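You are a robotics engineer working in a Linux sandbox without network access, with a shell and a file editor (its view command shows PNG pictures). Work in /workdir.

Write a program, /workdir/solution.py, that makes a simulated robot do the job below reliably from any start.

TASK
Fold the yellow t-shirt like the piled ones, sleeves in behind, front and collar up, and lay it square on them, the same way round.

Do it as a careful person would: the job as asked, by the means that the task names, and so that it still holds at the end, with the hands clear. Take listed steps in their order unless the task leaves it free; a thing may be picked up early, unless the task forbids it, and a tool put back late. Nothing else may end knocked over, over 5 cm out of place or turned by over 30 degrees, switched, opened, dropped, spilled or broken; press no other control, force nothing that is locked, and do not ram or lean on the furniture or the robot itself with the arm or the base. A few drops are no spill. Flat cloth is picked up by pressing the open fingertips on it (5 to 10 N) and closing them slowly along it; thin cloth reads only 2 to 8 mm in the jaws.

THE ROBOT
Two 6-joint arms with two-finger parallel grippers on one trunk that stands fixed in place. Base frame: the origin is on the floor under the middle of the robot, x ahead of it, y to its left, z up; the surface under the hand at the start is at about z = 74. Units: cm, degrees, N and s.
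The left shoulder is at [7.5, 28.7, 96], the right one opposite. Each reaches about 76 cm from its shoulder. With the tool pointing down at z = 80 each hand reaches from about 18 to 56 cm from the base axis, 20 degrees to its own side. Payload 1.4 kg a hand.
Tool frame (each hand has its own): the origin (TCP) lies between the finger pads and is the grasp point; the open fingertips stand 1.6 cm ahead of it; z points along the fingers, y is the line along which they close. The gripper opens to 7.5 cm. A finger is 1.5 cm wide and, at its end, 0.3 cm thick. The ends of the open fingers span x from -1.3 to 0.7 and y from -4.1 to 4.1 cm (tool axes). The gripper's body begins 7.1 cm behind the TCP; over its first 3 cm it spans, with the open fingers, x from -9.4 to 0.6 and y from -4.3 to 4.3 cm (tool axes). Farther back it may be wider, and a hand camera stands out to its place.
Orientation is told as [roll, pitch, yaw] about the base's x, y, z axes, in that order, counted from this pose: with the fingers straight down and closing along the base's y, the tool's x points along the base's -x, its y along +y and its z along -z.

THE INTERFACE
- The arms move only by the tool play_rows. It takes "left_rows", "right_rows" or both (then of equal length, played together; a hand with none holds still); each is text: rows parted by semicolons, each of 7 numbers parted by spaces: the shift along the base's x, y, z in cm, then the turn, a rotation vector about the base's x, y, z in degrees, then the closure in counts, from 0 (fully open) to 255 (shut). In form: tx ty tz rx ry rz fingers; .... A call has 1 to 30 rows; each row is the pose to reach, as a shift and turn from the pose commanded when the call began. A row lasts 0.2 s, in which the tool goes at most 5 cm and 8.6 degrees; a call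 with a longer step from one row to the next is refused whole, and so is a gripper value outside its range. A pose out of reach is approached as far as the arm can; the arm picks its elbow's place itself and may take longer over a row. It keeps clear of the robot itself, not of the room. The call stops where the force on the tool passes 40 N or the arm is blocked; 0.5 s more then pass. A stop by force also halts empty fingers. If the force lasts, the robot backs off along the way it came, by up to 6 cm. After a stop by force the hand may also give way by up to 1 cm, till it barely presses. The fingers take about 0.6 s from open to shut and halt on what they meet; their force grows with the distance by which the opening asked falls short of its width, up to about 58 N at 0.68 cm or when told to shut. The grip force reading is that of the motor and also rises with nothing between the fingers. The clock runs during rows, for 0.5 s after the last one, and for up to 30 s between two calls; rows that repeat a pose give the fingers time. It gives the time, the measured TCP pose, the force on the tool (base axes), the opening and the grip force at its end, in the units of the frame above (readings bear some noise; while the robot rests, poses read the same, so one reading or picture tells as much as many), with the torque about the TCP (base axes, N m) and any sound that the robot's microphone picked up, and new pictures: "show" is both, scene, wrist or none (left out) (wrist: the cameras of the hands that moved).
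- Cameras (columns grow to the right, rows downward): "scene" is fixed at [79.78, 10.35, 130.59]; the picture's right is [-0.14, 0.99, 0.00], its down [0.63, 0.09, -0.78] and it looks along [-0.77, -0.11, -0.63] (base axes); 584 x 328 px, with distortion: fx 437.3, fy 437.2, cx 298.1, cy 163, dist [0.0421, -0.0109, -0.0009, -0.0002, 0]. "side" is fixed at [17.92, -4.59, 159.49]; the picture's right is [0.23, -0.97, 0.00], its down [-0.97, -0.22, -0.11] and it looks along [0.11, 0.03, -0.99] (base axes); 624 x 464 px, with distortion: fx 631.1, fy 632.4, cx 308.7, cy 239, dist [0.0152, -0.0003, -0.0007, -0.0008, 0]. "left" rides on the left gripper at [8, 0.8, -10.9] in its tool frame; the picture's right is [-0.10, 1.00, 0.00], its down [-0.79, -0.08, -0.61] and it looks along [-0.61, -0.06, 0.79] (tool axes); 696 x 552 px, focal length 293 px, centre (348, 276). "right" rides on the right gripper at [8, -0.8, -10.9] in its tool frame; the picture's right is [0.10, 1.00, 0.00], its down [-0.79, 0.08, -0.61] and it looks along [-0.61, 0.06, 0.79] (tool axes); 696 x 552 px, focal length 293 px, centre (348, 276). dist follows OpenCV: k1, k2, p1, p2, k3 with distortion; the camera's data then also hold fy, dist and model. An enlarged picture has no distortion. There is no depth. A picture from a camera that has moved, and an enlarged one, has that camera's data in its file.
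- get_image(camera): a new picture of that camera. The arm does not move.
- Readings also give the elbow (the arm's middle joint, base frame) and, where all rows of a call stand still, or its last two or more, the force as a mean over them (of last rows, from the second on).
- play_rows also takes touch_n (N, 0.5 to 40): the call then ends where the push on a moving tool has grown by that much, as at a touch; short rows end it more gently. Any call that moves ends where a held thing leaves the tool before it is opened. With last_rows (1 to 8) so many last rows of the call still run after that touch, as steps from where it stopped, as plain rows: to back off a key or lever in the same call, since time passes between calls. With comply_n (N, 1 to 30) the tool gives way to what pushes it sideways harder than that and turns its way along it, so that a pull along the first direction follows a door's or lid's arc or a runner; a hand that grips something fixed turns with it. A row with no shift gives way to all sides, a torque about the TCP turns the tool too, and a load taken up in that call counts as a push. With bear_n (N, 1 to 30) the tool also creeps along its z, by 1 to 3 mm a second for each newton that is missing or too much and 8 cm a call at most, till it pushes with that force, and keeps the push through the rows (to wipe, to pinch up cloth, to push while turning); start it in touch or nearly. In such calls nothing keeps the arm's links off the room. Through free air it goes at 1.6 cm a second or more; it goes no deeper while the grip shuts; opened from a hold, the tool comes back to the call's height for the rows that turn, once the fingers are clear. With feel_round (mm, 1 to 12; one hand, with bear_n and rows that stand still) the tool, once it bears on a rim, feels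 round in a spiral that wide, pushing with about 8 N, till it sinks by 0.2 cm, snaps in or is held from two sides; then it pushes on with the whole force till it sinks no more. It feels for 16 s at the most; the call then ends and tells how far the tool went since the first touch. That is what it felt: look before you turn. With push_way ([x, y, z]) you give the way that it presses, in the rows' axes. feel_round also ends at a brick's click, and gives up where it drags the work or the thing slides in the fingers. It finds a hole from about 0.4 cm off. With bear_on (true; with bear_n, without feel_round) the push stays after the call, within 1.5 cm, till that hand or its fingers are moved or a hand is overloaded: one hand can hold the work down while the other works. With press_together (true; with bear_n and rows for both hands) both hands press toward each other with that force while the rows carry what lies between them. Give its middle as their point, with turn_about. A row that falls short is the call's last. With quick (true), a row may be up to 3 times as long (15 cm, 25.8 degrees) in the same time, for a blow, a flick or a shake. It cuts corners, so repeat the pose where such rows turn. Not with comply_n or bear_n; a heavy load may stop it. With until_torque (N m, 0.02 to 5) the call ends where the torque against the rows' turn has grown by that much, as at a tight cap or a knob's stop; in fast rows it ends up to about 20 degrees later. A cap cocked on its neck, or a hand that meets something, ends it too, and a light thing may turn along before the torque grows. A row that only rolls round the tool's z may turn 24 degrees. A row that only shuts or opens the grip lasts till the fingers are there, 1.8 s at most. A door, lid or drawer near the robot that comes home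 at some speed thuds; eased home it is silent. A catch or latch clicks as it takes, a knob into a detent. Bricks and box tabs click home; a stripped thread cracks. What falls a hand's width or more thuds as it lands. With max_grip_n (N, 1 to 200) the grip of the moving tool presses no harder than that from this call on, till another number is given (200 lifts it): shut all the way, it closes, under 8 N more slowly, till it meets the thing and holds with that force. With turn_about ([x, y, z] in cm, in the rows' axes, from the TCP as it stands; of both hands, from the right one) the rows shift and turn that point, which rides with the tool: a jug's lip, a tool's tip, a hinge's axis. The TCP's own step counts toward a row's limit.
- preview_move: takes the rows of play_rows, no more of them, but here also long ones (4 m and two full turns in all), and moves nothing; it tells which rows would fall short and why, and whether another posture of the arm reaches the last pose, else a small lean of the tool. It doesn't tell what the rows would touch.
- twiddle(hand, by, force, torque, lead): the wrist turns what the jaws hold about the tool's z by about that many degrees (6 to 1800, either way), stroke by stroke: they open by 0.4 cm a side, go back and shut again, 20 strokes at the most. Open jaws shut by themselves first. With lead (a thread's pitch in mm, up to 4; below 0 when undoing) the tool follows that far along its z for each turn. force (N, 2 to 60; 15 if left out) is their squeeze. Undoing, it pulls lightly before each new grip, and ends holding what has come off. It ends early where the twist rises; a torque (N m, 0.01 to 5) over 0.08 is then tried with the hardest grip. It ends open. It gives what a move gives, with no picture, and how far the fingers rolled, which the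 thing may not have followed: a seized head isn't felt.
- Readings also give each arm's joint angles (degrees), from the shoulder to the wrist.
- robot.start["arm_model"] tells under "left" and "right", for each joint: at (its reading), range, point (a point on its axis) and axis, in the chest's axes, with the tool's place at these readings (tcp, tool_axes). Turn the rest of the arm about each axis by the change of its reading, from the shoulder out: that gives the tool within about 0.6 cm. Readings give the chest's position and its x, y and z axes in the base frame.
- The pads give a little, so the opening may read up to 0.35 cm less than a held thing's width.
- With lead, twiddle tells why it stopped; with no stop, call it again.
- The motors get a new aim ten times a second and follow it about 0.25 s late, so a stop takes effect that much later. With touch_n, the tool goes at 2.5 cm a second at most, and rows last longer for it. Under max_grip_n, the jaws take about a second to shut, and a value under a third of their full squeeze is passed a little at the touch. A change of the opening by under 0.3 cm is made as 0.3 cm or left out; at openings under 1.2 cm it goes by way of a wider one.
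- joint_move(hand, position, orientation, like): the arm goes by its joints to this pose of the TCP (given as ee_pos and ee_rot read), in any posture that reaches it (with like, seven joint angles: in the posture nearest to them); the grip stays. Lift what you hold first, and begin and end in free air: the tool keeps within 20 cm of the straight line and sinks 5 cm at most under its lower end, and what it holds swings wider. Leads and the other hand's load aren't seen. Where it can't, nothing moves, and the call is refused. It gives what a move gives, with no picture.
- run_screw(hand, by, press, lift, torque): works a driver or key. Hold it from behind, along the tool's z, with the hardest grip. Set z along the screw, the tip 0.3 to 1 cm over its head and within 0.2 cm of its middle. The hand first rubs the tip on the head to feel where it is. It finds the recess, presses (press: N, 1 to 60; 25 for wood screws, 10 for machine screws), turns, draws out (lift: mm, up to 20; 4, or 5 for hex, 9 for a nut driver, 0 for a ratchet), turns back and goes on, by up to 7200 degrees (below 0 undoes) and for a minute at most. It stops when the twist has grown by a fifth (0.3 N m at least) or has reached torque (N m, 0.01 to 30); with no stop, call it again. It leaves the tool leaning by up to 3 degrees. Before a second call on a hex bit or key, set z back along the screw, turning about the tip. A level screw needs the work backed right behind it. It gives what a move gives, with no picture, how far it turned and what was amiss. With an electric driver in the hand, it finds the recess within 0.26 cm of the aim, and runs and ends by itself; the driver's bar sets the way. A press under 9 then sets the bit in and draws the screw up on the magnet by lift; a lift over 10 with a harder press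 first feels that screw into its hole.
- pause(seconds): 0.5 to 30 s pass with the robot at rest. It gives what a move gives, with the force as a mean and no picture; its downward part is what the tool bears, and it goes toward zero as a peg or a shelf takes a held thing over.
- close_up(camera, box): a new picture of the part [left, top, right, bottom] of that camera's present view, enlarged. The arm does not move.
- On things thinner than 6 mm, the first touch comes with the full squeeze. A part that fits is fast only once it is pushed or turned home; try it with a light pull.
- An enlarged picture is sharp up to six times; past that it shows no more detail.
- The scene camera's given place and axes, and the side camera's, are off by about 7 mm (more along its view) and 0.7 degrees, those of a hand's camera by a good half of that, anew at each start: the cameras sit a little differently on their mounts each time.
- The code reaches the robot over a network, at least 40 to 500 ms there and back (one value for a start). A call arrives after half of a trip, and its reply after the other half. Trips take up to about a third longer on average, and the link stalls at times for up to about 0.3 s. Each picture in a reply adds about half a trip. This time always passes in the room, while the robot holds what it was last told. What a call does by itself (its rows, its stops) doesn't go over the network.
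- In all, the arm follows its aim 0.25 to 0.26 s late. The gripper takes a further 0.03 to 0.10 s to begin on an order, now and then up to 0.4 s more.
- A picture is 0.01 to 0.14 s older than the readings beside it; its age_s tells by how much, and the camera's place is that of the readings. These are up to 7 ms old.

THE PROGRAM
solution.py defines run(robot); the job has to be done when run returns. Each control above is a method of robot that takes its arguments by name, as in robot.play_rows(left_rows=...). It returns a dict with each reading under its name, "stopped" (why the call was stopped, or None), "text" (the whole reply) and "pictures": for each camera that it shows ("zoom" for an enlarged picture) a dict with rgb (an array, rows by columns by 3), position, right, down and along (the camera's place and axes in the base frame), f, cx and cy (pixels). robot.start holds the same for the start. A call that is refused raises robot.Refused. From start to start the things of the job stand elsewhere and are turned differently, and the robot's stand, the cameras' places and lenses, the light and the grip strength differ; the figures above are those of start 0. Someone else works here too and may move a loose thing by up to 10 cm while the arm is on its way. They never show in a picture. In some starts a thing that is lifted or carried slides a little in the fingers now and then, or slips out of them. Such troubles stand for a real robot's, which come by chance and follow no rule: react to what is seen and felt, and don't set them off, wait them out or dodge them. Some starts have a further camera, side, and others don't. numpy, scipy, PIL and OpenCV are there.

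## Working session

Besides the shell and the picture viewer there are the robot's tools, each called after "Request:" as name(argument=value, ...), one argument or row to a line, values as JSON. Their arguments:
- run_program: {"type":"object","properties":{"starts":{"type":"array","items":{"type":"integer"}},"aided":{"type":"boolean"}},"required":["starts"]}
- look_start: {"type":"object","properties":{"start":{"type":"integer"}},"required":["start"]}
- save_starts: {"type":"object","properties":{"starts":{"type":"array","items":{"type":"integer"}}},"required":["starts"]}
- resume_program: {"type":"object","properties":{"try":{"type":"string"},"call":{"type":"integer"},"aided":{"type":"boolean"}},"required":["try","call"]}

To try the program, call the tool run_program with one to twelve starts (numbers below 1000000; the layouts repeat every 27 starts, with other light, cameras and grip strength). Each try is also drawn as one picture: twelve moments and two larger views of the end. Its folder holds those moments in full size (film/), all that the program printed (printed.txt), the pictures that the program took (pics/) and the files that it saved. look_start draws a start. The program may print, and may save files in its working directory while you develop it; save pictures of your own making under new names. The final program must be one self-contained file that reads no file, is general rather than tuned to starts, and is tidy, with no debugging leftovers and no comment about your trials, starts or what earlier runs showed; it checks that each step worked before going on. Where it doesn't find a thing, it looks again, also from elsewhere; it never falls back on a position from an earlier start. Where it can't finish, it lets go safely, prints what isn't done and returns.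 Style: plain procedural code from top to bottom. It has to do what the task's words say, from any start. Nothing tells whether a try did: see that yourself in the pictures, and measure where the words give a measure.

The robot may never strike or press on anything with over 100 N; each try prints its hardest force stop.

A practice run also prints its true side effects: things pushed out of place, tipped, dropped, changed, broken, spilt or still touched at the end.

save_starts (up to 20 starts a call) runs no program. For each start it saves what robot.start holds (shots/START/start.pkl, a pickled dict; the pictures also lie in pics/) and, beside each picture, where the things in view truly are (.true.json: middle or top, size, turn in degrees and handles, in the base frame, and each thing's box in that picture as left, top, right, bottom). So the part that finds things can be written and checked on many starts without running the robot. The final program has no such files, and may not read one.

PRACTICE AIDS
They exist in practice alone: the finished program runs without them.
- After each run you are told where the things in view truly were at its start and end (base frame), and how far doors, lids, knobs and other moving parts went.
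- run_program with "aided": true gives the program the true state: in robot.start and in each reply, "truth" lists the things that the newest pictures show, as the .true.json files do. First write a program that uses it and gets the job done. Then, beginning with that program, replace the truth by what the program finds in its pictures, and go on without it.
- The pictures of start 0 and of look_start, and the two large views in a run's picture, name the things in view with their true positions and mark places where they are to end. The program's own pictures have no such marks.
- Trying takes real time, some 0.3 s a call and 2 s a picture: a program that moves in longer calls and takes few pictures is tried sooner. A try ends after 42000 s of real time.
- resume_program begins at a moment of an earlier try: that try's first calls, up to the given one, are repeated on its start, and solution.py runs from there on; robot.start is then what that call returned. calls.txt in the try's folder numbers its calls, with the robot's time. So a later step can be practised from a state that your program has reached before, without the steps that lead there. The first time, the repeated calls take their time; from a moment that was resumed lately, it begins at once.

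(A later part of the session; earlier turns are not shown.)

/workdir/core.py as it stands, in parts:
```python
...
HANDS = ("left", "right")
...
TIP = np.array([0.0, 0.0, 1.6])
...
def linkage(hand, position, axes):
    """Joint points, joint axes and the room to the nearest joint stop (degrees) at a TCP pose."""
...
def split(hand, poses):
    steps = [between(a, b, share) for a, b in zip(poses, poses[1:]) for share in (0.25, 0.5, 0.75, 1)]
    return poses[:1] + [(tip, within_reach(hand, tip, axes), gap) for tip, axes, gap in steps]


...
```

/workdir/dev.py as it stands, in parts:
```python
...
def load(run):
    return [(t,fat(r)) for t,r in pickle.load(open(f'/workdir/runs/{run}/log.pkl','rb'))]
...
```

```bash
cd /workdir; cut -c1-900 runs/008_start0/trace.txt | head -4
```

```text
{'stopped': None, 'text': 'every row is in reach', 'every row is in reach': '', 'truth': [{'name': 'yellow t-shirt', 'centre': [40.6, 5.2, 74.2], 'corners': [[19.6, 19.6, 74.2], [20.6, -10.5, 74.2], [51.5, -17.4, 74.3], [49.9, 28.6, 74.3]], 'top_z': 74.9, 'own_corners': [[19.6, 19.6, 74.2], [20.6, -10.5, 74.2], [51.5, -17.4, 74.3], [49.9, 28.6, 74.3]], 'lies_open': 1.0, 'neck': [58.6, 5.8, 74.2]}, {'name': 'folded blue t-shirt', 'centre': [37.0, -39.2, 77.0], 'size': [18.0, 19.9, 2.0], 'yaw': -66.0, 'tilt': 0, 'foot_top_z': [76.0, 78.1]}, {'name': 'folded red t-shirt', 'centre': [37.2, -38.2, 75.0], 'size': [18.0, 19.9, 2.0], 'yaw': -68.0, 'tilt': 0, 'foot_top_z': [73.7, 76.2]}, {'name': 'washing basket', 'centre': [46.8, 44.8, 77.5], 'size': [22.0, 30.0, 7.0], 'yaw': -90.0, 'tilt': 0, 'foot_top_z': [74.0, 81.0]}]}
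{'stopped': None, 'text': "left hand would fall short: row 2 (row 2: the arm would meet the robot's body; short by 0.5 cm and 1.0 degrees; another posture of the arm reaches the last pose)", 'left hand would fall short': "row 2 (row 2: the arm would meet the robot's body; short by 0.5 cm and 1.0 degrees; another posture of the arm reaches the last pose)", 'truth': [{'name': 'yellow t-shirt', 'centre': [40.6, 5.2, 74.2], 'corners': [[19.6, 19.6, 74.2], [20.6, -10.5, 74.2], [51.5, -17.4, 74.3], [49.9, 28.6, 74.3]], 'top_z': 74.9, 'own_corners': [[19.6, 19.6, 74.2], [20.6, -10.5, 74.2], [51.5, -17.4, 74.3], [49.9, 28.6, 74.3]], 'lies_open': 1.0, 'neck': [58.6, 5.8, 74.2]}, {'name': 'folded blue t-shirt', 'centre': [37.0, -39.2, 77.0], 'size': [18.0, 19.9, 2.0], 'yaw': -66.0, 'tilt': 0, 'foot_top_z': [76.0, 78.1]}, {'name': 'folded red t-shirt', 'centre': [37.2, -38.2, 75.0], 'size': [18.0, 
{'stopped': None, 'text': 'left hand would fall short: row 18 (row 18: the arm would meet the other arm; short by 0.5 cm and 0.0 degrees; another posture of the arm reaches the last pose)\nright hand would fall short: row 17, 18 (row 17: the arm would meet the other arm; short by 0.6 cm and 0.0 degrees; no clear posture reaches the last pose from here; it does with the tool turned by [9.0, -11.0, 4.0] degrees about the base axes)', 'left hand would fall short': 'row 18 (row 18: the arm would meet the other arm; short by 0.5 cm and 0.0 degrees; another posture of the arm reaches the last pose)', 'right hand would fall short': 'row 17, 18 (row 17: the arm would meet the other arm; short by 0.6 cm and 0.0 degrees; no clear posture reaches the last pose from here; it does with the tool turned by [9.0, -11.0, 4.0] degrees about the base axes)', 'truth': [{'name': 'yellow t-shirt', 'centre': [
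{'stopped': None, 'text': 'every row is in reach', 'every row is in reach': '', 'truth': [{'name': 'yellow t-shirt', 'centre': [40.6, 5.2, 74.2], 'corners': [[19.6, 19.6, 74.2], [20.6, -10.5, 74.2], [51.5, -17.4, 74.3], [49.9, 28.6, 74.3]], 'top_z': 74.9, 'own_corners': [[19.6, 19.6, 74.2], [20.6, -10.5, 74.2], [51.5, -17.4, 74.3], [49.9, 28.6, 74.3]], 'lies_open': 1.0, 'neck': [58.6, 5.8, 74.2]}, {'name': 'folded blue t-shirt', 'centre': [37.0, -39.2, 77.0], 'size': [18.0, 19.9, 2.0], 'yaw': -66.0, 'tilt': 0, 'foot_top_z': [76.0, 78.1]}, {'name': 'folded red t-shirt', 'centre': [37.2, -38.2, 75.0], 'size': [18.0, 19.9, 2.0], 'yaw': -68.0, 'tilt': 0, 'foot_top_z': [73.7, 76.2]}, {'name': 'washing basket', 'centre': [46.8, 44.8, 77.5], 'size': [22.0, 30.0, 7.0], 'yaw': -90.0, 'tilt': 0, 'foot_top_z': [74.0, 81.0]}]}
```

```bash
cd /workdir; cat > coll.py <<'E'
import pickle,re,collections
from core import *
def seg(a,b,n): return np.linspace(a,b,n)
def body(h,tip,A):
    p=tip-A@TIP; J=linkage(h,p,A)[0]
    loc=lambda *v: p+A@np.array(v,float)
    return {'up':seg(J[1],J[2],8),'fore':seg(J[2],J[3],10),'kn':J[3][None],'wr':J[4][None],'hand':seg(J[4],loc(-4.3,0,-9),4),
            'rail':seg(loc(-7,0,-8.5),loc(-2,0,-8.5),3),'cam':seg(loc(1,0,-10),loc(8,0,-10.9),4)}
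K=['up','fore','kn','wr','hand','rail','cam']
def dists(P,A):
    a,b=(body(h,P[h],A[h]) for h in HANDS)
    return np.array([[np.linalg.norm(a[i][:,None]-b[j],axis=2).min() for j in K] for i in K])
if __name__=='__main__':
    D=[];free=[];why=collections.Counter()
    for s in (0,27,54):
        for side,P,A,t in pickle.load(open(f'runs/008_start{s}/prev.pkl','rb')):
            m=re.findall(r'\(row (\d+): ([^;]*); short by ([\d.]+)',t)
            if not m: free.append(dists(P[-1],A)); continue
            r,w,sh=min(m,key=lambda x:int(x[0])); why[w]+=1
            if 'other arm' in w and int(r)>1: D.append((dists(P[int(r)-1],A)+dists(P[int(r)-2],A))/2)
    D=np.array(D); free=np.array(free); print(why,len(D),len(free))
    cl=lambda D,r:(D-r[:,None]-r[None]).reshape(len(D),-1).min(1)
    f=least_squares(lambda r:np.r_[cl(D,r),np.minimum(cl(free,r),0),.05*(r-4)],np.array([4,4,5,5,4.5,4,2.]),loss='soft_l1',f_scale=.3)
    print(f.x.round(2),np.percentile(cl(D,f.x),[2,10,50,90,98]).round(2))
    print(collections.Counter((K[i//7],K[i%7]) for i in (D-f.x[:,None]-f.x[None]).reshape(len(D),-1).argmin(1)))
E
python3 coll.py
```

```text
Counter({'the arm would meet the other arm': 375, "the arm would meet the robot's body": 25}) 375 800
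[ 5.08 -1.04  4.65  2.46  1.43 -2.36  6.75] [-2.85 -1.3   2.38  5.32  7.37]
Counter({('cam', 'cam'): 230, ('up', 'kn'): 46, ('kn', 'kn'): 30, ('cam', 'hand'): 21, ('up', 'cam'): 14, ('hand', 'hand'): 12, ('fore', 'kn'): 11, ('hand', 'cam'): 7, ('cam', 'wr'): 4})
```

```bash
cd /workdir; cat > coll2.py <<'E'
from coll import *
import pickle
D=[];S=[];free=[];R=[]
for s in (0,27,54):
    for side,P,A,t in pickle.load(open(f'runs/008_start{s}/prev.pkl','rb')):
        m=re.findall(r'\(row (\d+): ([^;]*); short by ([\d.]+)',t)
        if not m: free.append(dists(P[-1],A)); continue
        r,w,sh=min(m,key=lambda x:int(x[0])); r=int(r)
        if 'other arm' in w and r>1: D.append(dists(P[r-1],A)); S.append(side); R.append((P[r-1],A))
D=np.array(D);S=np.array(S);free=np.array(free); np.set_printoptions(precision=1,suppress=True,linewidth=150)
print(S.sum(),(~S).sum()); print(K)
print('min over all (left rows, right cols)\n',np.vstack([D,free]).min(0)); print('median near/far\n',np.median(D[~S],0)); print('median side\n',np.median(D[S],0))
best=None;rng=np.random.default_rng(0)
cl=lambda D,r:(D-r[:,None]-r[None]).reshape(len(D),-1).min(1)
for i in range(40):
    f=least_squares(lambda r:np.r_[cl(D,r),np.minimum(cl(free,r),0),.05*(r-4)],rng.uniform(1,7,7),loss='soft_l1',f_scale=.3,max_nfev=40)
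    if best is None or f.cost<best.cost: best=f
print(best.x,np.percentile(cl(D[~S],best.x),[2,10,50,90,98]),np.percentile(cl(D[S],best.x),[2,10,50,90,98]))
E
python3 coll2.py
```

```text
84 291
['up', 'fore', 'kn', 'wr', 'hand', 'rail', 'cam']
min over all (left rows, right cols)
 [[19.6  2.2  2.4  5.   5.   9.1  4.4]
 [15.4  0.4  1.3  2.7  2.7  9.3  8.5]
 [18.7  2.1  2.1  4.6  4.6  9.3 11.8]
 [21.6  7.6  7.6  1.2  1.2  6.6  9.2]
 [21.6  7.6  7.6  1.2  0.   0.2  3.4]
 [22.1 13.8 13.8  6.5  0.2  0.1  0.7]
 [25.7 13.  13.   6.3  3.3  0.7  8.6]]
median near/far
 [[36.3 23.5 23.5 26.1 26.1 28.3 24.7]
 [34.  11.9 11.9 14.  14.  18.  19.9]
 [37.1 14.3 14.3 14.9 14.9 18.7 21.6]
 [40.2 17.5 17.5 15.8 15.6 16.4 21.8]
 [40.2 17.5 17.5 15.8 15.6 16.2 21.8]
 [44.5 23.1 23.1 19.2 18.  16.  23.3]
 [39.  20.5 20.5 14.7 10.9  9.1 15.5]]
median side
 [[41.1 36.8 37.8 39.7 39.2 38.1 45.1]
 [34.6 16.4 16.4 16.9 16.8 16.4 23.2]
 [34.8 16.4 16.4 16.9 16.8 16.4 23.2]
 [36.3 16.  16.  13.3 11.9  9.8 17.4]
 [36.2 16.  16.  12.2  7.2  4.5 12.5]
 [36.8 16.2 16.2 10.1  4.6  1.9  9.9]
 [42.3 22.5 22.5 17.6 12.5  9.9 17.6]]
[ 5.2 -0.4  4.7  3.1 -0.1  0.4  4.8] [-2.1 -0.8  1.8  4.5  6.1] [-0.6 -0.3  1.   3.4  5. ]
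```

View /workdir/runs/007_start18/film.png

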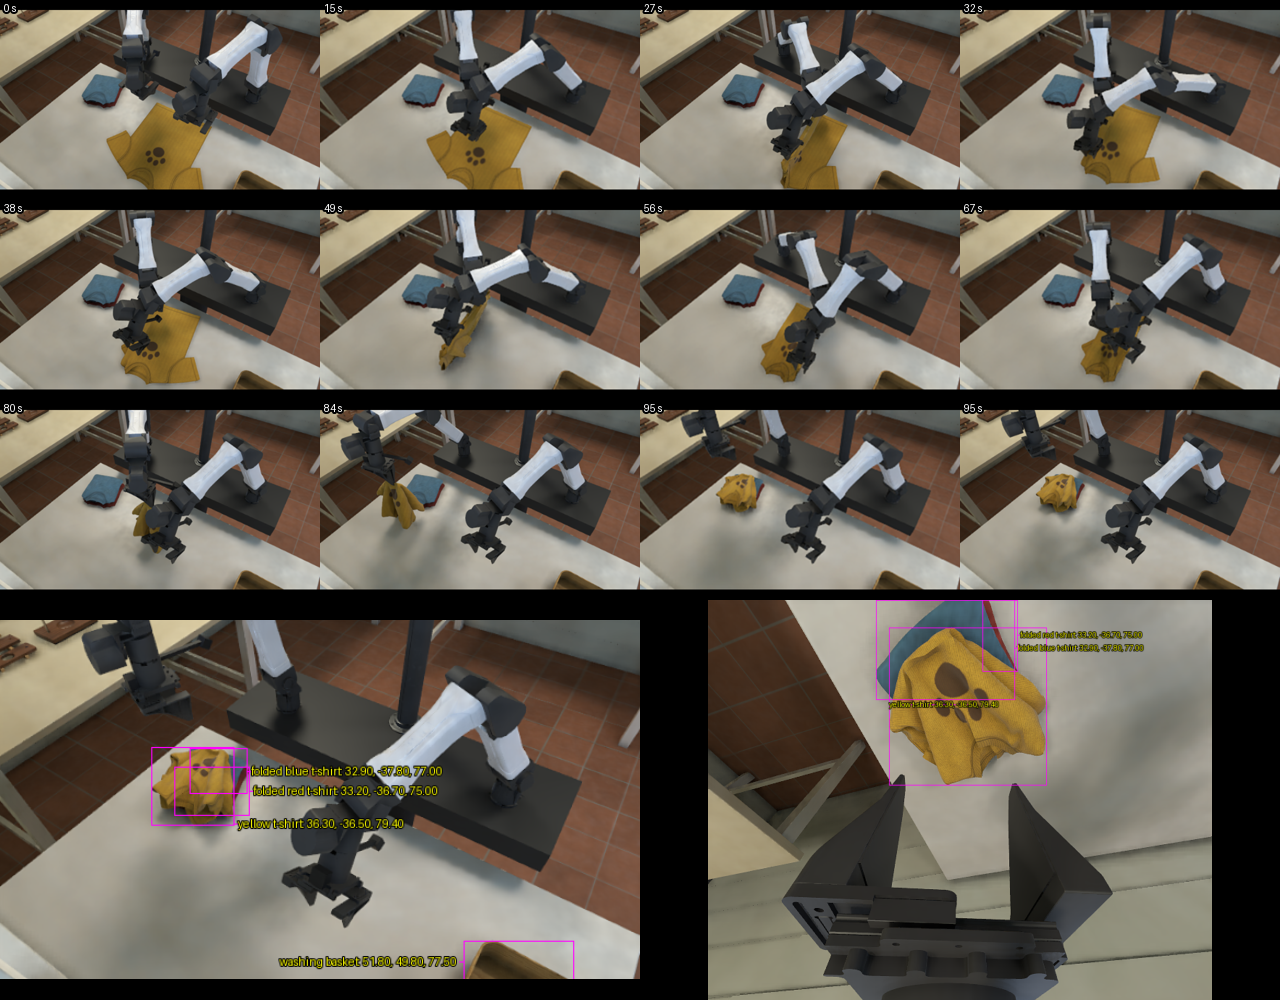

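```bash
cd /workdir; python3 - <<'E'
import pickle,re,collections
for s in (0,27,54):
    L=pickle.load(open(f'runs/008_start{s}/prev.pkl','rb'))
    print(s,collections.Counter(re.sub(r'[-\d.]+','#',t)[:110] for _,_,_,t in L).most_common(5))
E
```

```text
0 [('every row is in reach', 278), ('left hand would fall short: row # (row #: the arm would meet the other arm; short by # cm and # degrees; anoth', 92), ('right hand would fall short: row #, # (row #: the arm would meet the other arm; short by # cm and # degrees; a', 7), ('right hand would fall short: row # (row #: the arm would meet the other arm; short by # cm and # degrees; anot', 5), ('left hand would fall short: row # (row #: the arm would meet the other arm; short by # cm and # degrees; no cl', 3)]
27 [('every row is in reach', 245), ('left hand would fall short: row # (row #: the arm would meet the other arm; short by # cm and # degrees; anoth', 129), ('right hand would fall short: row #, # (row #: the arm would meet the other arm; short by # cm and # degrees; a', 7), ('right hand would fall short: row # (row #: the arm would meet the other arm; short by # cm and # degrees; anot', 5), ('right hand would fall short: row #, # (row #: the arm would meet the other arm; short by # cm and # degrees; n', 3)]
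54 [('every row is in reach', 277), ('left hand would fall short: row # (row #: the arm would meet the other arm; short by # cm and # degrees; anoth', 97), ('right hand would fall short: row # (row #: the arm would meet the other arm; short by # cm and # degrees; anot', 10), ('left hand would fall short: row #, # (row #: the arm would meet the other arm; short by # cm and # degrees; an', 4), ('right hand would fall short: row #, #, #, #, #, #, #, #, #, #, #, #, #, #, #, #, #, #, #, #, #, #, #, #, #, # ', 2)]
```

```bash
cd /workdir; cat > coll2.py <<'E'
from coll import *
np.set_printoptions(precision=1,suppress=True,linewidth=150)
L=pickle.load(open(f'runs/008_start0/prev.pkl','rb'))
for side,P,A,t in L[:44]:
    m=re.findall(r'(\w+) hand would fall short: row ([\d, ]+)',t)
    r=int(m[0][1].split(',')[0]) if m else len(P)
    d=dists(P[r-1],A); i=d.argmin()
    print(int(side),len(P),[(a[0],b[:12]) for a,b in m],K[i//7],K[i%7],round(d.min(),1),P[r-1]['left'],P[r-1]['right'])
E
python3 coll2.py
```

```text
0 18 [] cam rail 6.9 [49.9  3.4 88.3] [25.1  1.3 88.3]
1 26 [('l', '2 ')] rail rail 30.4 [23.6 16.9 83.9] [ 34.6 -11.8  83.9]
0 20 [('l', '18 '), ('r', '17, 18 ')] fore fore 8.4 [55.2  2.4 80.8] [23.2  9.  80.8]
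1 26 [] rail rail 1.3 [40.5 -1.8 87.2] [40.7 -3.8 87.2]
1 26 [] rail rail 2.1 [ 36.5 -13.8  91.5] [ 36.1 -15.7  91.5]
0 26 [('l', '16 ')] cam rail 7.9 [ 54.8 -14.9  80.5] [ 27.8 -14.5  80.5]
0 26 [('r', '1, 2, 3 ')] cam rail 33.6 [46.9  7.8 88.6] [ 21.8 -22.4  88.6]
0 26 [] cam rail 9.5 [57.4  5.6 88.5] [31.3 14.1 88.5]
0 26 [('l', '15 '), ('r', '14, 15 ')] cam rail 6.2 [53.3  2.8 77.7] [27.1  3.1 77.7]
1 26 [] rail rail 0.8 [38.7  0.2 94.2] [39.2 -1.8 94.2]
0 20 [('l', '19 '), ('r', '1, 18, 19 ')] cam rail 9.9 [ 50.6 -11.8  85.6] [22.  -4.9 85.6]
0 26 [] fore fore 7.0 [ 50.2 -14.2  81.8] [23.5  1.3 81.8]
0 26 [] cam rail 7.2 [49.8 -6.  84.9] [24.4  4.4 84.9]
0 22 [] cam rail 5.9 [57.8  6.4 89.8] [33.8  7.9 89.8]
1 26 [] hand rail 0.6 [ 38.3 -11.8  77.6] [ 37.8 -13.8  77.6]
0 26 [('l', '19 '), ('r', '18, 19 ')] cam rail 3.3 [50.5  2.5 84.7] [25.6 -0.3 84.7]
1 26 [] hand hand 0.4 [35.8 -6.  78.2] [36.3 -7.9 78.2]
1 26 [] rail rail 0.8 [42.7 -7.6 83.5] [42.5 -9.6 83.5]
1 26 [] hand hand 0.2 [40.1 -2.9 89. ] [40.  -4.9 89. ]
0 16 [] cam rail 11.0 [57.7 10.4 88.7] [27.3  2.1 88.7]
0 25 [('l', '24 '), ('r', '23, 24 ')] cam rail 4.9 [57.8  6.9 82. ] [31.1 11.  82. ]
0 18 [] cam rail 11.1 [53.9 -7.4 88.3] [22.2 -3.  88.3]
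1 26 [('l', '21 ')] rail rail 2.5 [42.6  5.9 77.2] [43.9 -2.  77.2]
0 18 [] cam rail 6.5 [57.1 -7.6 77.4] [ 30.3 -10.1  77.4]
1 26 [] rail rail 1.6 [52.8 -8.9 79.1] [ 53.4 -10.9  79.1]
0 26 [('l', '22 '), ('r', '21, 22 ')] cam rail 7.2 [46.8 13.9 85.9] [21.1 19.7 85.9]
0 26 [('l', '26 ')] cam rail 6.1 [55.9 -8.7 85.9] [30.   3.2 85.9]
1 26 [] rail rail 1.3 [37.5  4.6 75. ] [37.   2.7 75. ]
0 26 [('l', '20 '), ('r', '19, 20 ')] cam rail 3.3 [48.8 -9.1 78.7] [23.8 -4.3 78.7]
1 26 [] rail rail 2.0 [51.5 -4.7 79.8] [51.  -6.7 79.8]
1 26 [('l', '22 ')] rail rail 1.8 [48.2  9.  91.4] [49.9  2.4 91.4]
1 26 [] rail rail 1.2 [30.3 -3.8 77. ] [30.5 -5.8 77. ]
1 26 [] rail rail 1.2 [28.6  8.3 92.9] [28.3  6.3 92.9]
1 26 [] rail rail 1.2 [ 49.7 -10.5  93.9] [ 49.3 -12.5  93.9]
1 26 [('l', '21 ')] rail rail 1.7 [49.8 -3.1 80.4] [ 51.6 -10.9  80.4]
0 26 [('l', '17 '), ('r', '16, 17 ')] cam rail 3.8 [47.1 -5.3 88.8] [22.  -6.7 88.8]
1 26 [] rail rail 1.2 [33.9  0.3 83.3] [34.  -1.7 83.3]
0 23 [] fore fore 3.1 [52.6  8.2 83.7] [23.9 20.  83.7]
0 26 [] cam rail 10.2 [55.7  2.5 78.3] [29.5 14.8 78.3]
0 26 [] cam rail 6.3 [52.5 -2.6 76.7] [27.7  5.  76.7]
0 26 [] fore fore 0.4 [58.4 -2.2 77.8] [32.9 16.5 77.8]
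1 26 [] rail rail 2.2 [40.4  7.4 88. ] [40.7  5.4 88. ]
0 19 [] cam rail 11.0 [64.5 12.6 88.9] [31.  15.  88.9]
0 14 [] cam rail 12.2 [59.2  3.4 83.7] [29.4 -8.7 83.7]
```

```bash
cd /workdir; ls; cat core.py
```

```text
__pycache__
cal1.py
cal2.pkl
cal2.py
col.py
coll.py
coll2.py
core.py
dev.py
fake.py
kin.py
lib.py
m_right.png
m_scene.png
m_side.png
mont.py
pics
pile.py
runs
sheet.py
shots
solution.py
start0
steps.py
t3.py
t4.py
t5.py
tab.py
tcal.py
tips.py
tips2.py
tmpl.py
v.png
v2.png
vis.py
import cv2
import numpy as np
from scipy import ndimage
from scipy.optimize import least_squares
from scipy.spatial.transform import Rotation

HANDS = ("left", "right")
SIDE = {"left": 1, "right": -1}
X, Y, Z = np.eye(3)
DOWN = np.diag([-1.0, 1.0, -1.0])
TIP = np.array([0.0, 0.0, 1.6])
TABLE = 74.0
CLOTH = TABLE + 0.25
CELL = 0.2
OPEN = 7.5

SHIRT_HALF = [(0, 15.1), (23.3, 15.1), (22, 18.9), (30, 23.8), (30.8, 23.1), (35.3, 14.5),
              (38.9, 6.8), (40.1, 5.1), (39.1, 3), (38.7, 0)]
FOLDED_HALF = [(-9.7, 0), (-9, 7.3), (-7.8, 8.4), (5.7, 8.8), (7.3, 8.1), (8.5, 5.6), (9.6, 4.6), (9, 0)]
ERROR_SPREAD = np.array([0.5, 1, 1, 2, 2, 3] + [0.5] * 3 + [0.6] * 3 + [0.4] * 3 + [0.35] * 3)

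state = {}


# ---------------------------------------------------------------- geometry

def turn(axis, degrees):
    return Rotation.from_rotvec(np.asarray(axis, float) * np.radians(degrees)).as_matrix()


def unit(vector):
    return vector / np.linalg.norm(vector)


def tool_axes(yaw=0.0, pitch=0.0, roll=0.0):
    return Rotation.from_euler("xyz", [roll, pitch, yaw], degrees=True).as_matrix() @ DOWN


def mirrored(half):
    half = np.array(half, float)
    other = half[half[:, 1] != 0][::-1] * [1, -1]
    return np.vstack([half, other])


def to_local(frame, points):
    """Base points as (along, across) of a frame (x, y, heading in degrees)."""
    return (np.asarray(points)[..., :2] - frame[:2]) @ turn(Z, frame[2])[:2, :2]


def to_base(frame, along, across, z=TABLE):
    return np.array([frame[0], frame[1], z]) + turn(Z, frame[2]) @ [along, across, 0]


def outside_by(points, polygon):
    """Signed distance of points from a clockwise polygon."""
    sides = np.roll(polygon, -1, 0) - polygon
    rel = points[:, None] - polygon
    share = np.clip((rel * sides).sum(2) / (sides ** 2).sum(1), 0, 1)
    off = rel - share[..., None] * sides
    distance = np.linalg.norm(off, axis=2).min(1)
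    spans = (rel[..., 1] > 0) != (rel[..., 1] > sides[:, 1])
    right = (sides[:, 0] * rel[..., 1] - sides[:, 1] * rel[..., 0]) * sides[:, 1] > 0
    return np.where((spans & right).sum(1) % 2, -distance, distance)


# ---------------------------------------------------------------- arm model

def linkage(hand, position, axes):
    """Joint points, joint axes and the room to the nearest joint stop (degrees) at a TCP pose."""
    base = np.array([6.0, 30.0 * SIDE[hand], 96.0])
    wrist = position - 16.7 * axes[:, 2] - 4.32 * axes[:, 0]
    out = unit((wrist - base) * [1, 1, 0])
    normal = np.cross(Z, out)
    link = unit(axes[:, 2] - normal * (axes[:, 2] @ normal))
    swing = np.cross(normal, link)
    shoulder, knuckle = base + 2 * out, wrist - 7.37 * link
    span = np.linalg.norm(knuckle - shoulder)
    rise = np.arctan2((knuckle - shoulder) @ Z, (knuckle - shoulder) @ out)
    rise += np.arccos(np.clip((span ** 2 + 26.4 ** 2 - 25.22 ** 2) / (2 * span * 26.4), -1, 1))
    elbow = shoulder + 26.4 * (np.cos(rise) * out + np.sin(rise) * Z)
    fore = knuckle - elbow
    bend = np.degrees(np.arctan2(np.cross(fore, link) @ normal, fore @ link)) - 13.76
    lean = np.degrees(np.arcsin(axes[:, 2] @ normal))
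    roll = np.degrees(np.arctan2(axes[:, 0] @ np.cross(axes[:, 2], swing), axes[:, 0] @ swing))
    room = min(88 - abs(bend), 88 - abs(lean), 118 - abs(roll), 5 * (51.5 - span))
    return (np.array([base, shoulder, elbow, knuckle, wrist, wrist]),
            np.array([Z, normal, normal, normal, swing, axes[:, 2]]), room)


def error_terms(hand, position, axes):
    """How the error figures of an arm shift and turn its tool at a read pose."""
    points, joint_axes, _ = linkage(hand, position, axes)
    shift = np.c_[np.radians(np.cross(joint_axes, position - points)).T, axes, np.eye(3)]
    return shift, np.radians(joint_axes.T)


def pose_error(terms, errors):
    return terms[0] @ errors[:12], Rotation.from_rotvec(terms[1] @ errors[:6]).as_matrix()


def tip_pose(hand, position, axes):
    """True fingertip place and tool axes for a read TCP pose."""
    shift, twist = pose_error(error_terms(hand, position, axes), state["errors"][hand])
    return position + shift + twist @ axes @ TIP, twist @ axes


def tcp_pose(hand, tip, axes):
    """TCP pose to command so that the fingertips truly come to a place."""
    position, read = tip - axes @ TIP, axes
    for _ in range(2):
        shift, twist = pose_error(error_terms(hand, position, read), state["errors"][hand])
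        position, read = tip - axes @ TIP - shift, twist.T @ axes
    return position, read


# ---------------------------------------------------------------- pictures

def colours(rgb):
    """Log red/green and green/blue ratios against the grey of the picture, and brightness."""
    smooth = cv2.GaussianBlur(rgb.astype(np.float32), (0, 0), 0.8) + 4
    logs = np.log(smooth)
    red, yellow, light = logs[..., 0] - logs[..., 1], logs[..., 1] - logs[..., 2], smooth.max(2)
    grey = (abs(red - 0.08) < 0.25) & (abs(yellow - 0.08) < 0.28) & (light > 70)
    if grey.sum() < 500:
        return red - 0.08, yellow - 0.1, light
    return red - np.median(red[grey]), yellow - np.median(yellow[grey]), light


def blobs(mask, keep):
    labels, _ = ndimage.label(cv2.morphologyEx(mask.astype(np.uint8), cv2.MORPH_OPEN, np.ones((3, 3), np.uint8)))
    found = np.zeros(mask.shape, bool)
    for number, box in enumerate(ndimage.find_objects(labels), 1):
        blob = labels[box] == number
        if blob.sum() > 60 and keep(box, blob):
            found[box] |= blob
    return found


def rim(mask, light, least):
    """Outline pixels of a mask, without those at the picture's border or at something darker."""
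    contours, _ = cv2.findContours(mask.astype(np.uint8), cv2.RETR_EXTERNAL, cv2.CHAIN_APPROX_NONE)
    if not contours:
        return np.zeros((0, 2))
    pixels = np.vstack([contour[:, 0] for contour in contours])
    slope = np.stack(np.gradient(cv2.GaussianBlur(mask.astype(np.float32), (0, 0), 2))[::-1], -1)
    outward = -slope[pixels[:, 1], pixels[:, 0]]
    outward /= np.linalg.norm(outward, axis=1)[:, None] + 1e-9
    inner, outer = (ndimage.map_coordinates(light, (pixels + reach * outward).T[::-1], order=1, mode="nearest")
                    for reach in (-4, 5))
    good = ((pixels > 4) & (pixels < np.array(mask.shape[::-1]) - 5)).all(1) & (outer > least * inner)
    return (pixels + 0.5 * outward)[good]


def make_view(reply, hand):
    picture = reply["pictures"][hand]
    red, yellow, light = colours(picture["rgb"])

    def is_shirt(box, blob):
        strength = np.median(yellow[box][blob])
        return strength > 0.55 and np.median(red[box][blob]) < 0.4 * strength

    shirt = blobs((yellow > 0.38) & (red < 0.62 * yellow) & (red > -0.05), is_shirt)
    position, axes = read_pose(reply, hand)
    return {"hand": hand, "picture": picture, "position": position, "axes": axes, "light": light,
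            "terms": error_terms(hand, position, axes), "shirt": shirt, "red": red, "yellow": yellow,
            "rim": rim(ndimage.binary_fill_holes(shirt), light, 0.72)}


def read_pose(reply, hand):
    roll, pitch, yaw = reply[hand + "_ee_rot"]
    return np.array(reply[hand + "_ee_pos"], float), tool_axes(yaw, pitch, roll)


def camera(view, errors=None):
    """True place and axes (right, down, along) of the camera of a view."""
    errors = state["errors"][view["hand"]] if errors is None else errors
    picture = view["picture"]
    shift, twist = pose_error(view["terms"], errors)
    mount = Rotation.from_rotvec(view["axes"] @ np.radians(errors[12:15])).as_matrix()
    arm = picture["position"] - view["position"] + view["axes"] @ errors[15:18]
    return (view["position"] + shift + twist @ arm,
            twist @ mount @ np.c_[picture["right"], picture["down"], picture["along"]])


def on_plane(view, pixels, z, errors=None):
    picture = view["picture"]
    place, axes = camera(view, errors)
    rays = np.c_[(pixels - [picture["cx"], picture["cy"]]) / picture["f"], np.ones(len(pixels))] @ axes.T
    return place + rays * ((z - place[2]) / np.minimum(rays[:, 2], -0.05))[:, None]


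def in_picture(view, points, errors=None):
    picture = view["picture"]
    place, axes = camera(view, errors)
    local = (points - place) @ axes
    return local[..., :2] / np.maximum(local[..., 2:], 0.01) * picture["f"] + [picture["cx"], picture["cy"]]


def thinned(items, count):
    return items[np.linspace(0, len(items) - 1, min(count, len(items))).astype(int)]


def pixels_of(mask):
    return np.argwhere(mask[::3, ::3])[:, ::-1] * 3.0


def fit_outline(polygon, inner, edge, headings):
    """Frame that lays a polygon over the inner and edge points of a thing, and the edge points' miss."""
    inner, edge = thinned(inner, 150), thinned(edge, 200)

    def miss(frame):
        return np.r_[outside_by(to_local(frame, edge), polygon),
                     np.maximum(outside_by(to_local(frame, inner), polygon), 0)]

    moments = cv2.moments(polygon.astype(np.float32))
    middle = [moments["m10"] / moments["m00"], 0, 0]
    fits = [least_squares(miss, np.r_[np.median(inner, 0)[:2] - (turn(Z, heading) @ middle)[:2], heading],
                          loss="soft_l1", f_scale=0.3, max_nfev=20, x_scale=[1, 1, 3]) for heading in headings]
    best = min(fits, key=lambda fit: fit.cost)
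    return best.x, best.fun[:len(edge)]


def shirt_points(views, z=CLOTH):
    inner = np.vstack([on_plane(view, pixels_of(view["shirt"]), z) for view in views])
    edge = np.vstack([on_plane(view, view["rim"], z) for view in views])
    return inner[inner[:, 0] < 95], edge[edge[:, 0] < 95]


# ---------------------------------------------------------------- calibration

def seen_fingertips(views, errors):
    """Tool points of the two open fingertips and their pixels, from views of one hand."""
    light = np.max([view["light"] for view in views], 0)
    points = np.array([[0.65, -3.95, 1.6], [0.65, 3.95, 1.6]])
    pixels = []
    for column, row in tip_pixels(views[0], points, errors).round().astype(int):
        patch = light[row - 30:row + 50, column - 35:column + 35]
        labels, _ = ndimage.label(patch < (np.percentile(patch, 8) + np.percentile(patch, 70)) / 2)
        rows, columns = np.nonzero(labels == np.bincount(labels[-1], labels[-1] > 0).argmax())
        pixels.append([columns[rows <= rows.min() + 2].mean() + column - 35, rows.min() + row - 30.5])
    return points, np.array(pixels)


def tip_pixels(view, points, errors):
    shift, twist = pose_error(view["terms"], errors)
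    return in_picture(view, view["position"] + shift + points @ (twist @ view["axes"]).T, errors)


def calibrate(views, frame):
    """Fits both arms' errors and the flat shirt's place and size to its outline in all views."""
    views = [view for view in views if len(view["rim"]) > 200]
    own = {hand: [view for view in views if view["hand"] == hand] for hand in HANDS}
    if min(len(group) for group in own.values()) < 2:
        return None
    tips = {hand: seen_fingertips(own[hand], np.zeros(18)) for hand in HANDS}
    samples = [(thinned(view["rim"], 60), thinned(pixels_of(view["shirt"]), 25)) for view in views]
    outline = mirrored(SHIRT_HALF)

    def misses(guess, loose):
        errors = dict(zip(HANDS, guess[5:].reshape(2, 18) * ERROR_SPREAD))
        parts = []
        for view, (edge, inner) in zip(views, samples):
            points = on_plane(view, np.vstack([edge, inner]), CLOTH, errors[view["hand"]])
            miss = outside_by(to_local(guess[:3], points), outline * (1 + 0.02 * guess[3:5]))
            parts.append(np.r_[miss[:len(edge)], np.maximum(miss[len(edge):], 0)] / loose)
        seen = np.concatenate(parts)
        parts = [seen / (1 + 4 * seen ** 2) ** 0.25, guess[3:]]
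        parts += [view["terms"][0] @ errors[view["hand"]][:12] / 0.9 for view in views]
        for hand in HANDS:
            off = (tip_pixels(own[hand][0], tips[hand][0], errors[hand]) - tips[hand][1]).ravel()
            parts.append(off / (1 + off ** 2 / 4) ** 0.25)
        return np.concatenate(parts)

    guess = np.r_[frame, np.zeros(38)]
    for loose in (4.0, 1.2, 0.35):
        guess = least_squares(misses, guess, args=(loose,), max_nfev=25, ftol=1e-4).x
    errors = dict(zip(HANDS, guess[5:].reshape(2, 18) * ERROR_SPREAD))
    outline = outline * (1 + 0.02 * guess[3:5])
    worst = max(np.median(abs(outside_by(to_local(guess[:3], on_plane(view, edge, CLOTH, errors[view["hand"]])),
                                         outline))) for view, (edge, _) in zip(views, samples))
    return errors, guess[:3], outline, worst


# ---------------------------------------------------------------- motion

class Trouble(Exception):
    pass


def angle_between(axes, other):
    return np.degrees(Rotation.from_matrix(axes @ other.T).magnitude())


def aimed_pose(hand):
    """Fingertip place, tool axes and opening that a hand was last sent to."""
    return (*tip_pose(hand, *state["aim"][hand]), state["gap"][hand])


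def reached_tip(hand):
    return tip_pose(hand, *read_pose(state["reply"], hand))[0]


def send(paths, **options):
    """One call of rows: for each hand a list of (fingertip place, tool axes, opening)."""
    rows, ends = {}, {}
    for hand, poses in paths.items():
        origin, origin_axes = state["aim"][hand]
        lines = []
        for tip, axes, gap in poses:
            position, read = ends[hand] = tcp_pose(hand, tip, axes)
            step = np.r_[position - origin, Rotation.from_matrix(read @ origin_axes.T).as_rotvec(degrees=True)]
            lines.append(" ".join(f"{value:.3f}" for value in step) + f" {round(255 * (1 - gap / OPEN))}")
        rows[hand + "_rows"] = ";".join(lines)
    state["reply"] = state["robot"].play_rows(**rows, **options)
    state["aim"].update(ends)
    state["gap"].update({hand: poses[-1][2] for hand, poses in paths.items()})
    return state["reply"]


def astray(hand):
    position, axes = read_pose(state["reply"], hand)
    return np.linalg.norm(position - state["aim"][hand][0]) > 1.0 or angle_between(axes, state["aim"][hand][1]) > 3.5


def within_reach(hand, tip, axes):
    """The tool axes, leant outward as far as it takes for the arm to reach a place."""
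    across = np.cross(unit((tip - [6.0, 30.0 * SIDE[hand], 0]) * [1, 1, 0]), Z)
    best, most = axes, -np.inf
    for lean in np.arange(0, 45, 0.75):
        leant = turn(across, lean) @ axes
        room = linkage(hand, tip - leant @ TIP, leant)[2]
        if room >= 5:
            return leant
        if room - 0.3 * lean > most:
            best, most = leant, room - 0.3 * lean
    return best


def between(a, b, share):
    twist = Rotation.from_rotvec(share * Rotation.from_matrix(b[1] @ a[1].T).as_rotvec()).as_matrix()
    return a[0] + share * (b[0] - a[0]), twist @ a[1], a[2] + share * (b[2] - a[2])


def split(hand, poses):
    steps = [between(a, b, share) for a, b in zip(poses, poses[1:]) for share in (0.25, 0.5, 0.75, 1)]
    return poses[:1] + [(tip, within_reach(hand, tip, axes), gap) for tip, axes, gap in steps]


def eased(routes, speed):
    """Rows that take the hands through their poses in step, gently at both ends."""
    routes = {hand: split(hand, [aimed_pose(hand)] + poses) for hand, poses in routes.items()}
    lengths = np.max([[max(np.linalg.norm(b[0] - a[0]) / speed, angle_between(a[1], b[1]) / 7.5, 0.003)
                       for a, b in zip(poses, poses[1:])] for poses in routes.values()], 0)
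    marks = np.r_[0, np.cumsum(lengths)]
    count = int(np.ceil(marks[-1] + 1.8))
    pace = np.minimum(np.minimum(np.arange(count) + 1, count - np.arange(count)) / 2.7, 1)
    places = np.interp(np.cumsum(pace) / pace.sum() * marks[-1], marks, np.arange(len(marks)))
    starts = np.minimum(places.astype(int), len(lengths) - 1)
    return {hand: [between(poses[start], poses[start + 1], place - start) for start, place in zip(starts, places)]
            for hand, poses in routes.items()}


def move(routes, speed=4.2):
    """Moves through the given poses at a speed in cm a row; tells whether the call ran to its end."""
    paths = eased(routes, speed)
    count = len(next(iter(paths.values())))
    for rows in np.array_split(np.arange(count), -(-count // 30)):
        stopped = send({hand: poses[rows[0]:rows[-1] + 1] for hand, poses in paths.items()})["stopped"]
        if stopped or any(astray(hand) for hand in HANDS):
            state["reply"] = state["robot"].pause(seconds=0.5)
            for hand in filter(astray, HANDS):
                state["aim"][hand] = read_pose(state["reply"], hand)
                stopped = stopped or "short"
        if stopped:
            return False
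    return True


def look(hands=HANDS):
    """Views from the cameras of resting hands."""
    pictures = {hand: state["robot"].get_image(camera=hand)["pictures"][hand] for hand in hands}
    return [make_view({**state["reply"], "pictures": pictures}, hand) for hand in hands]
```

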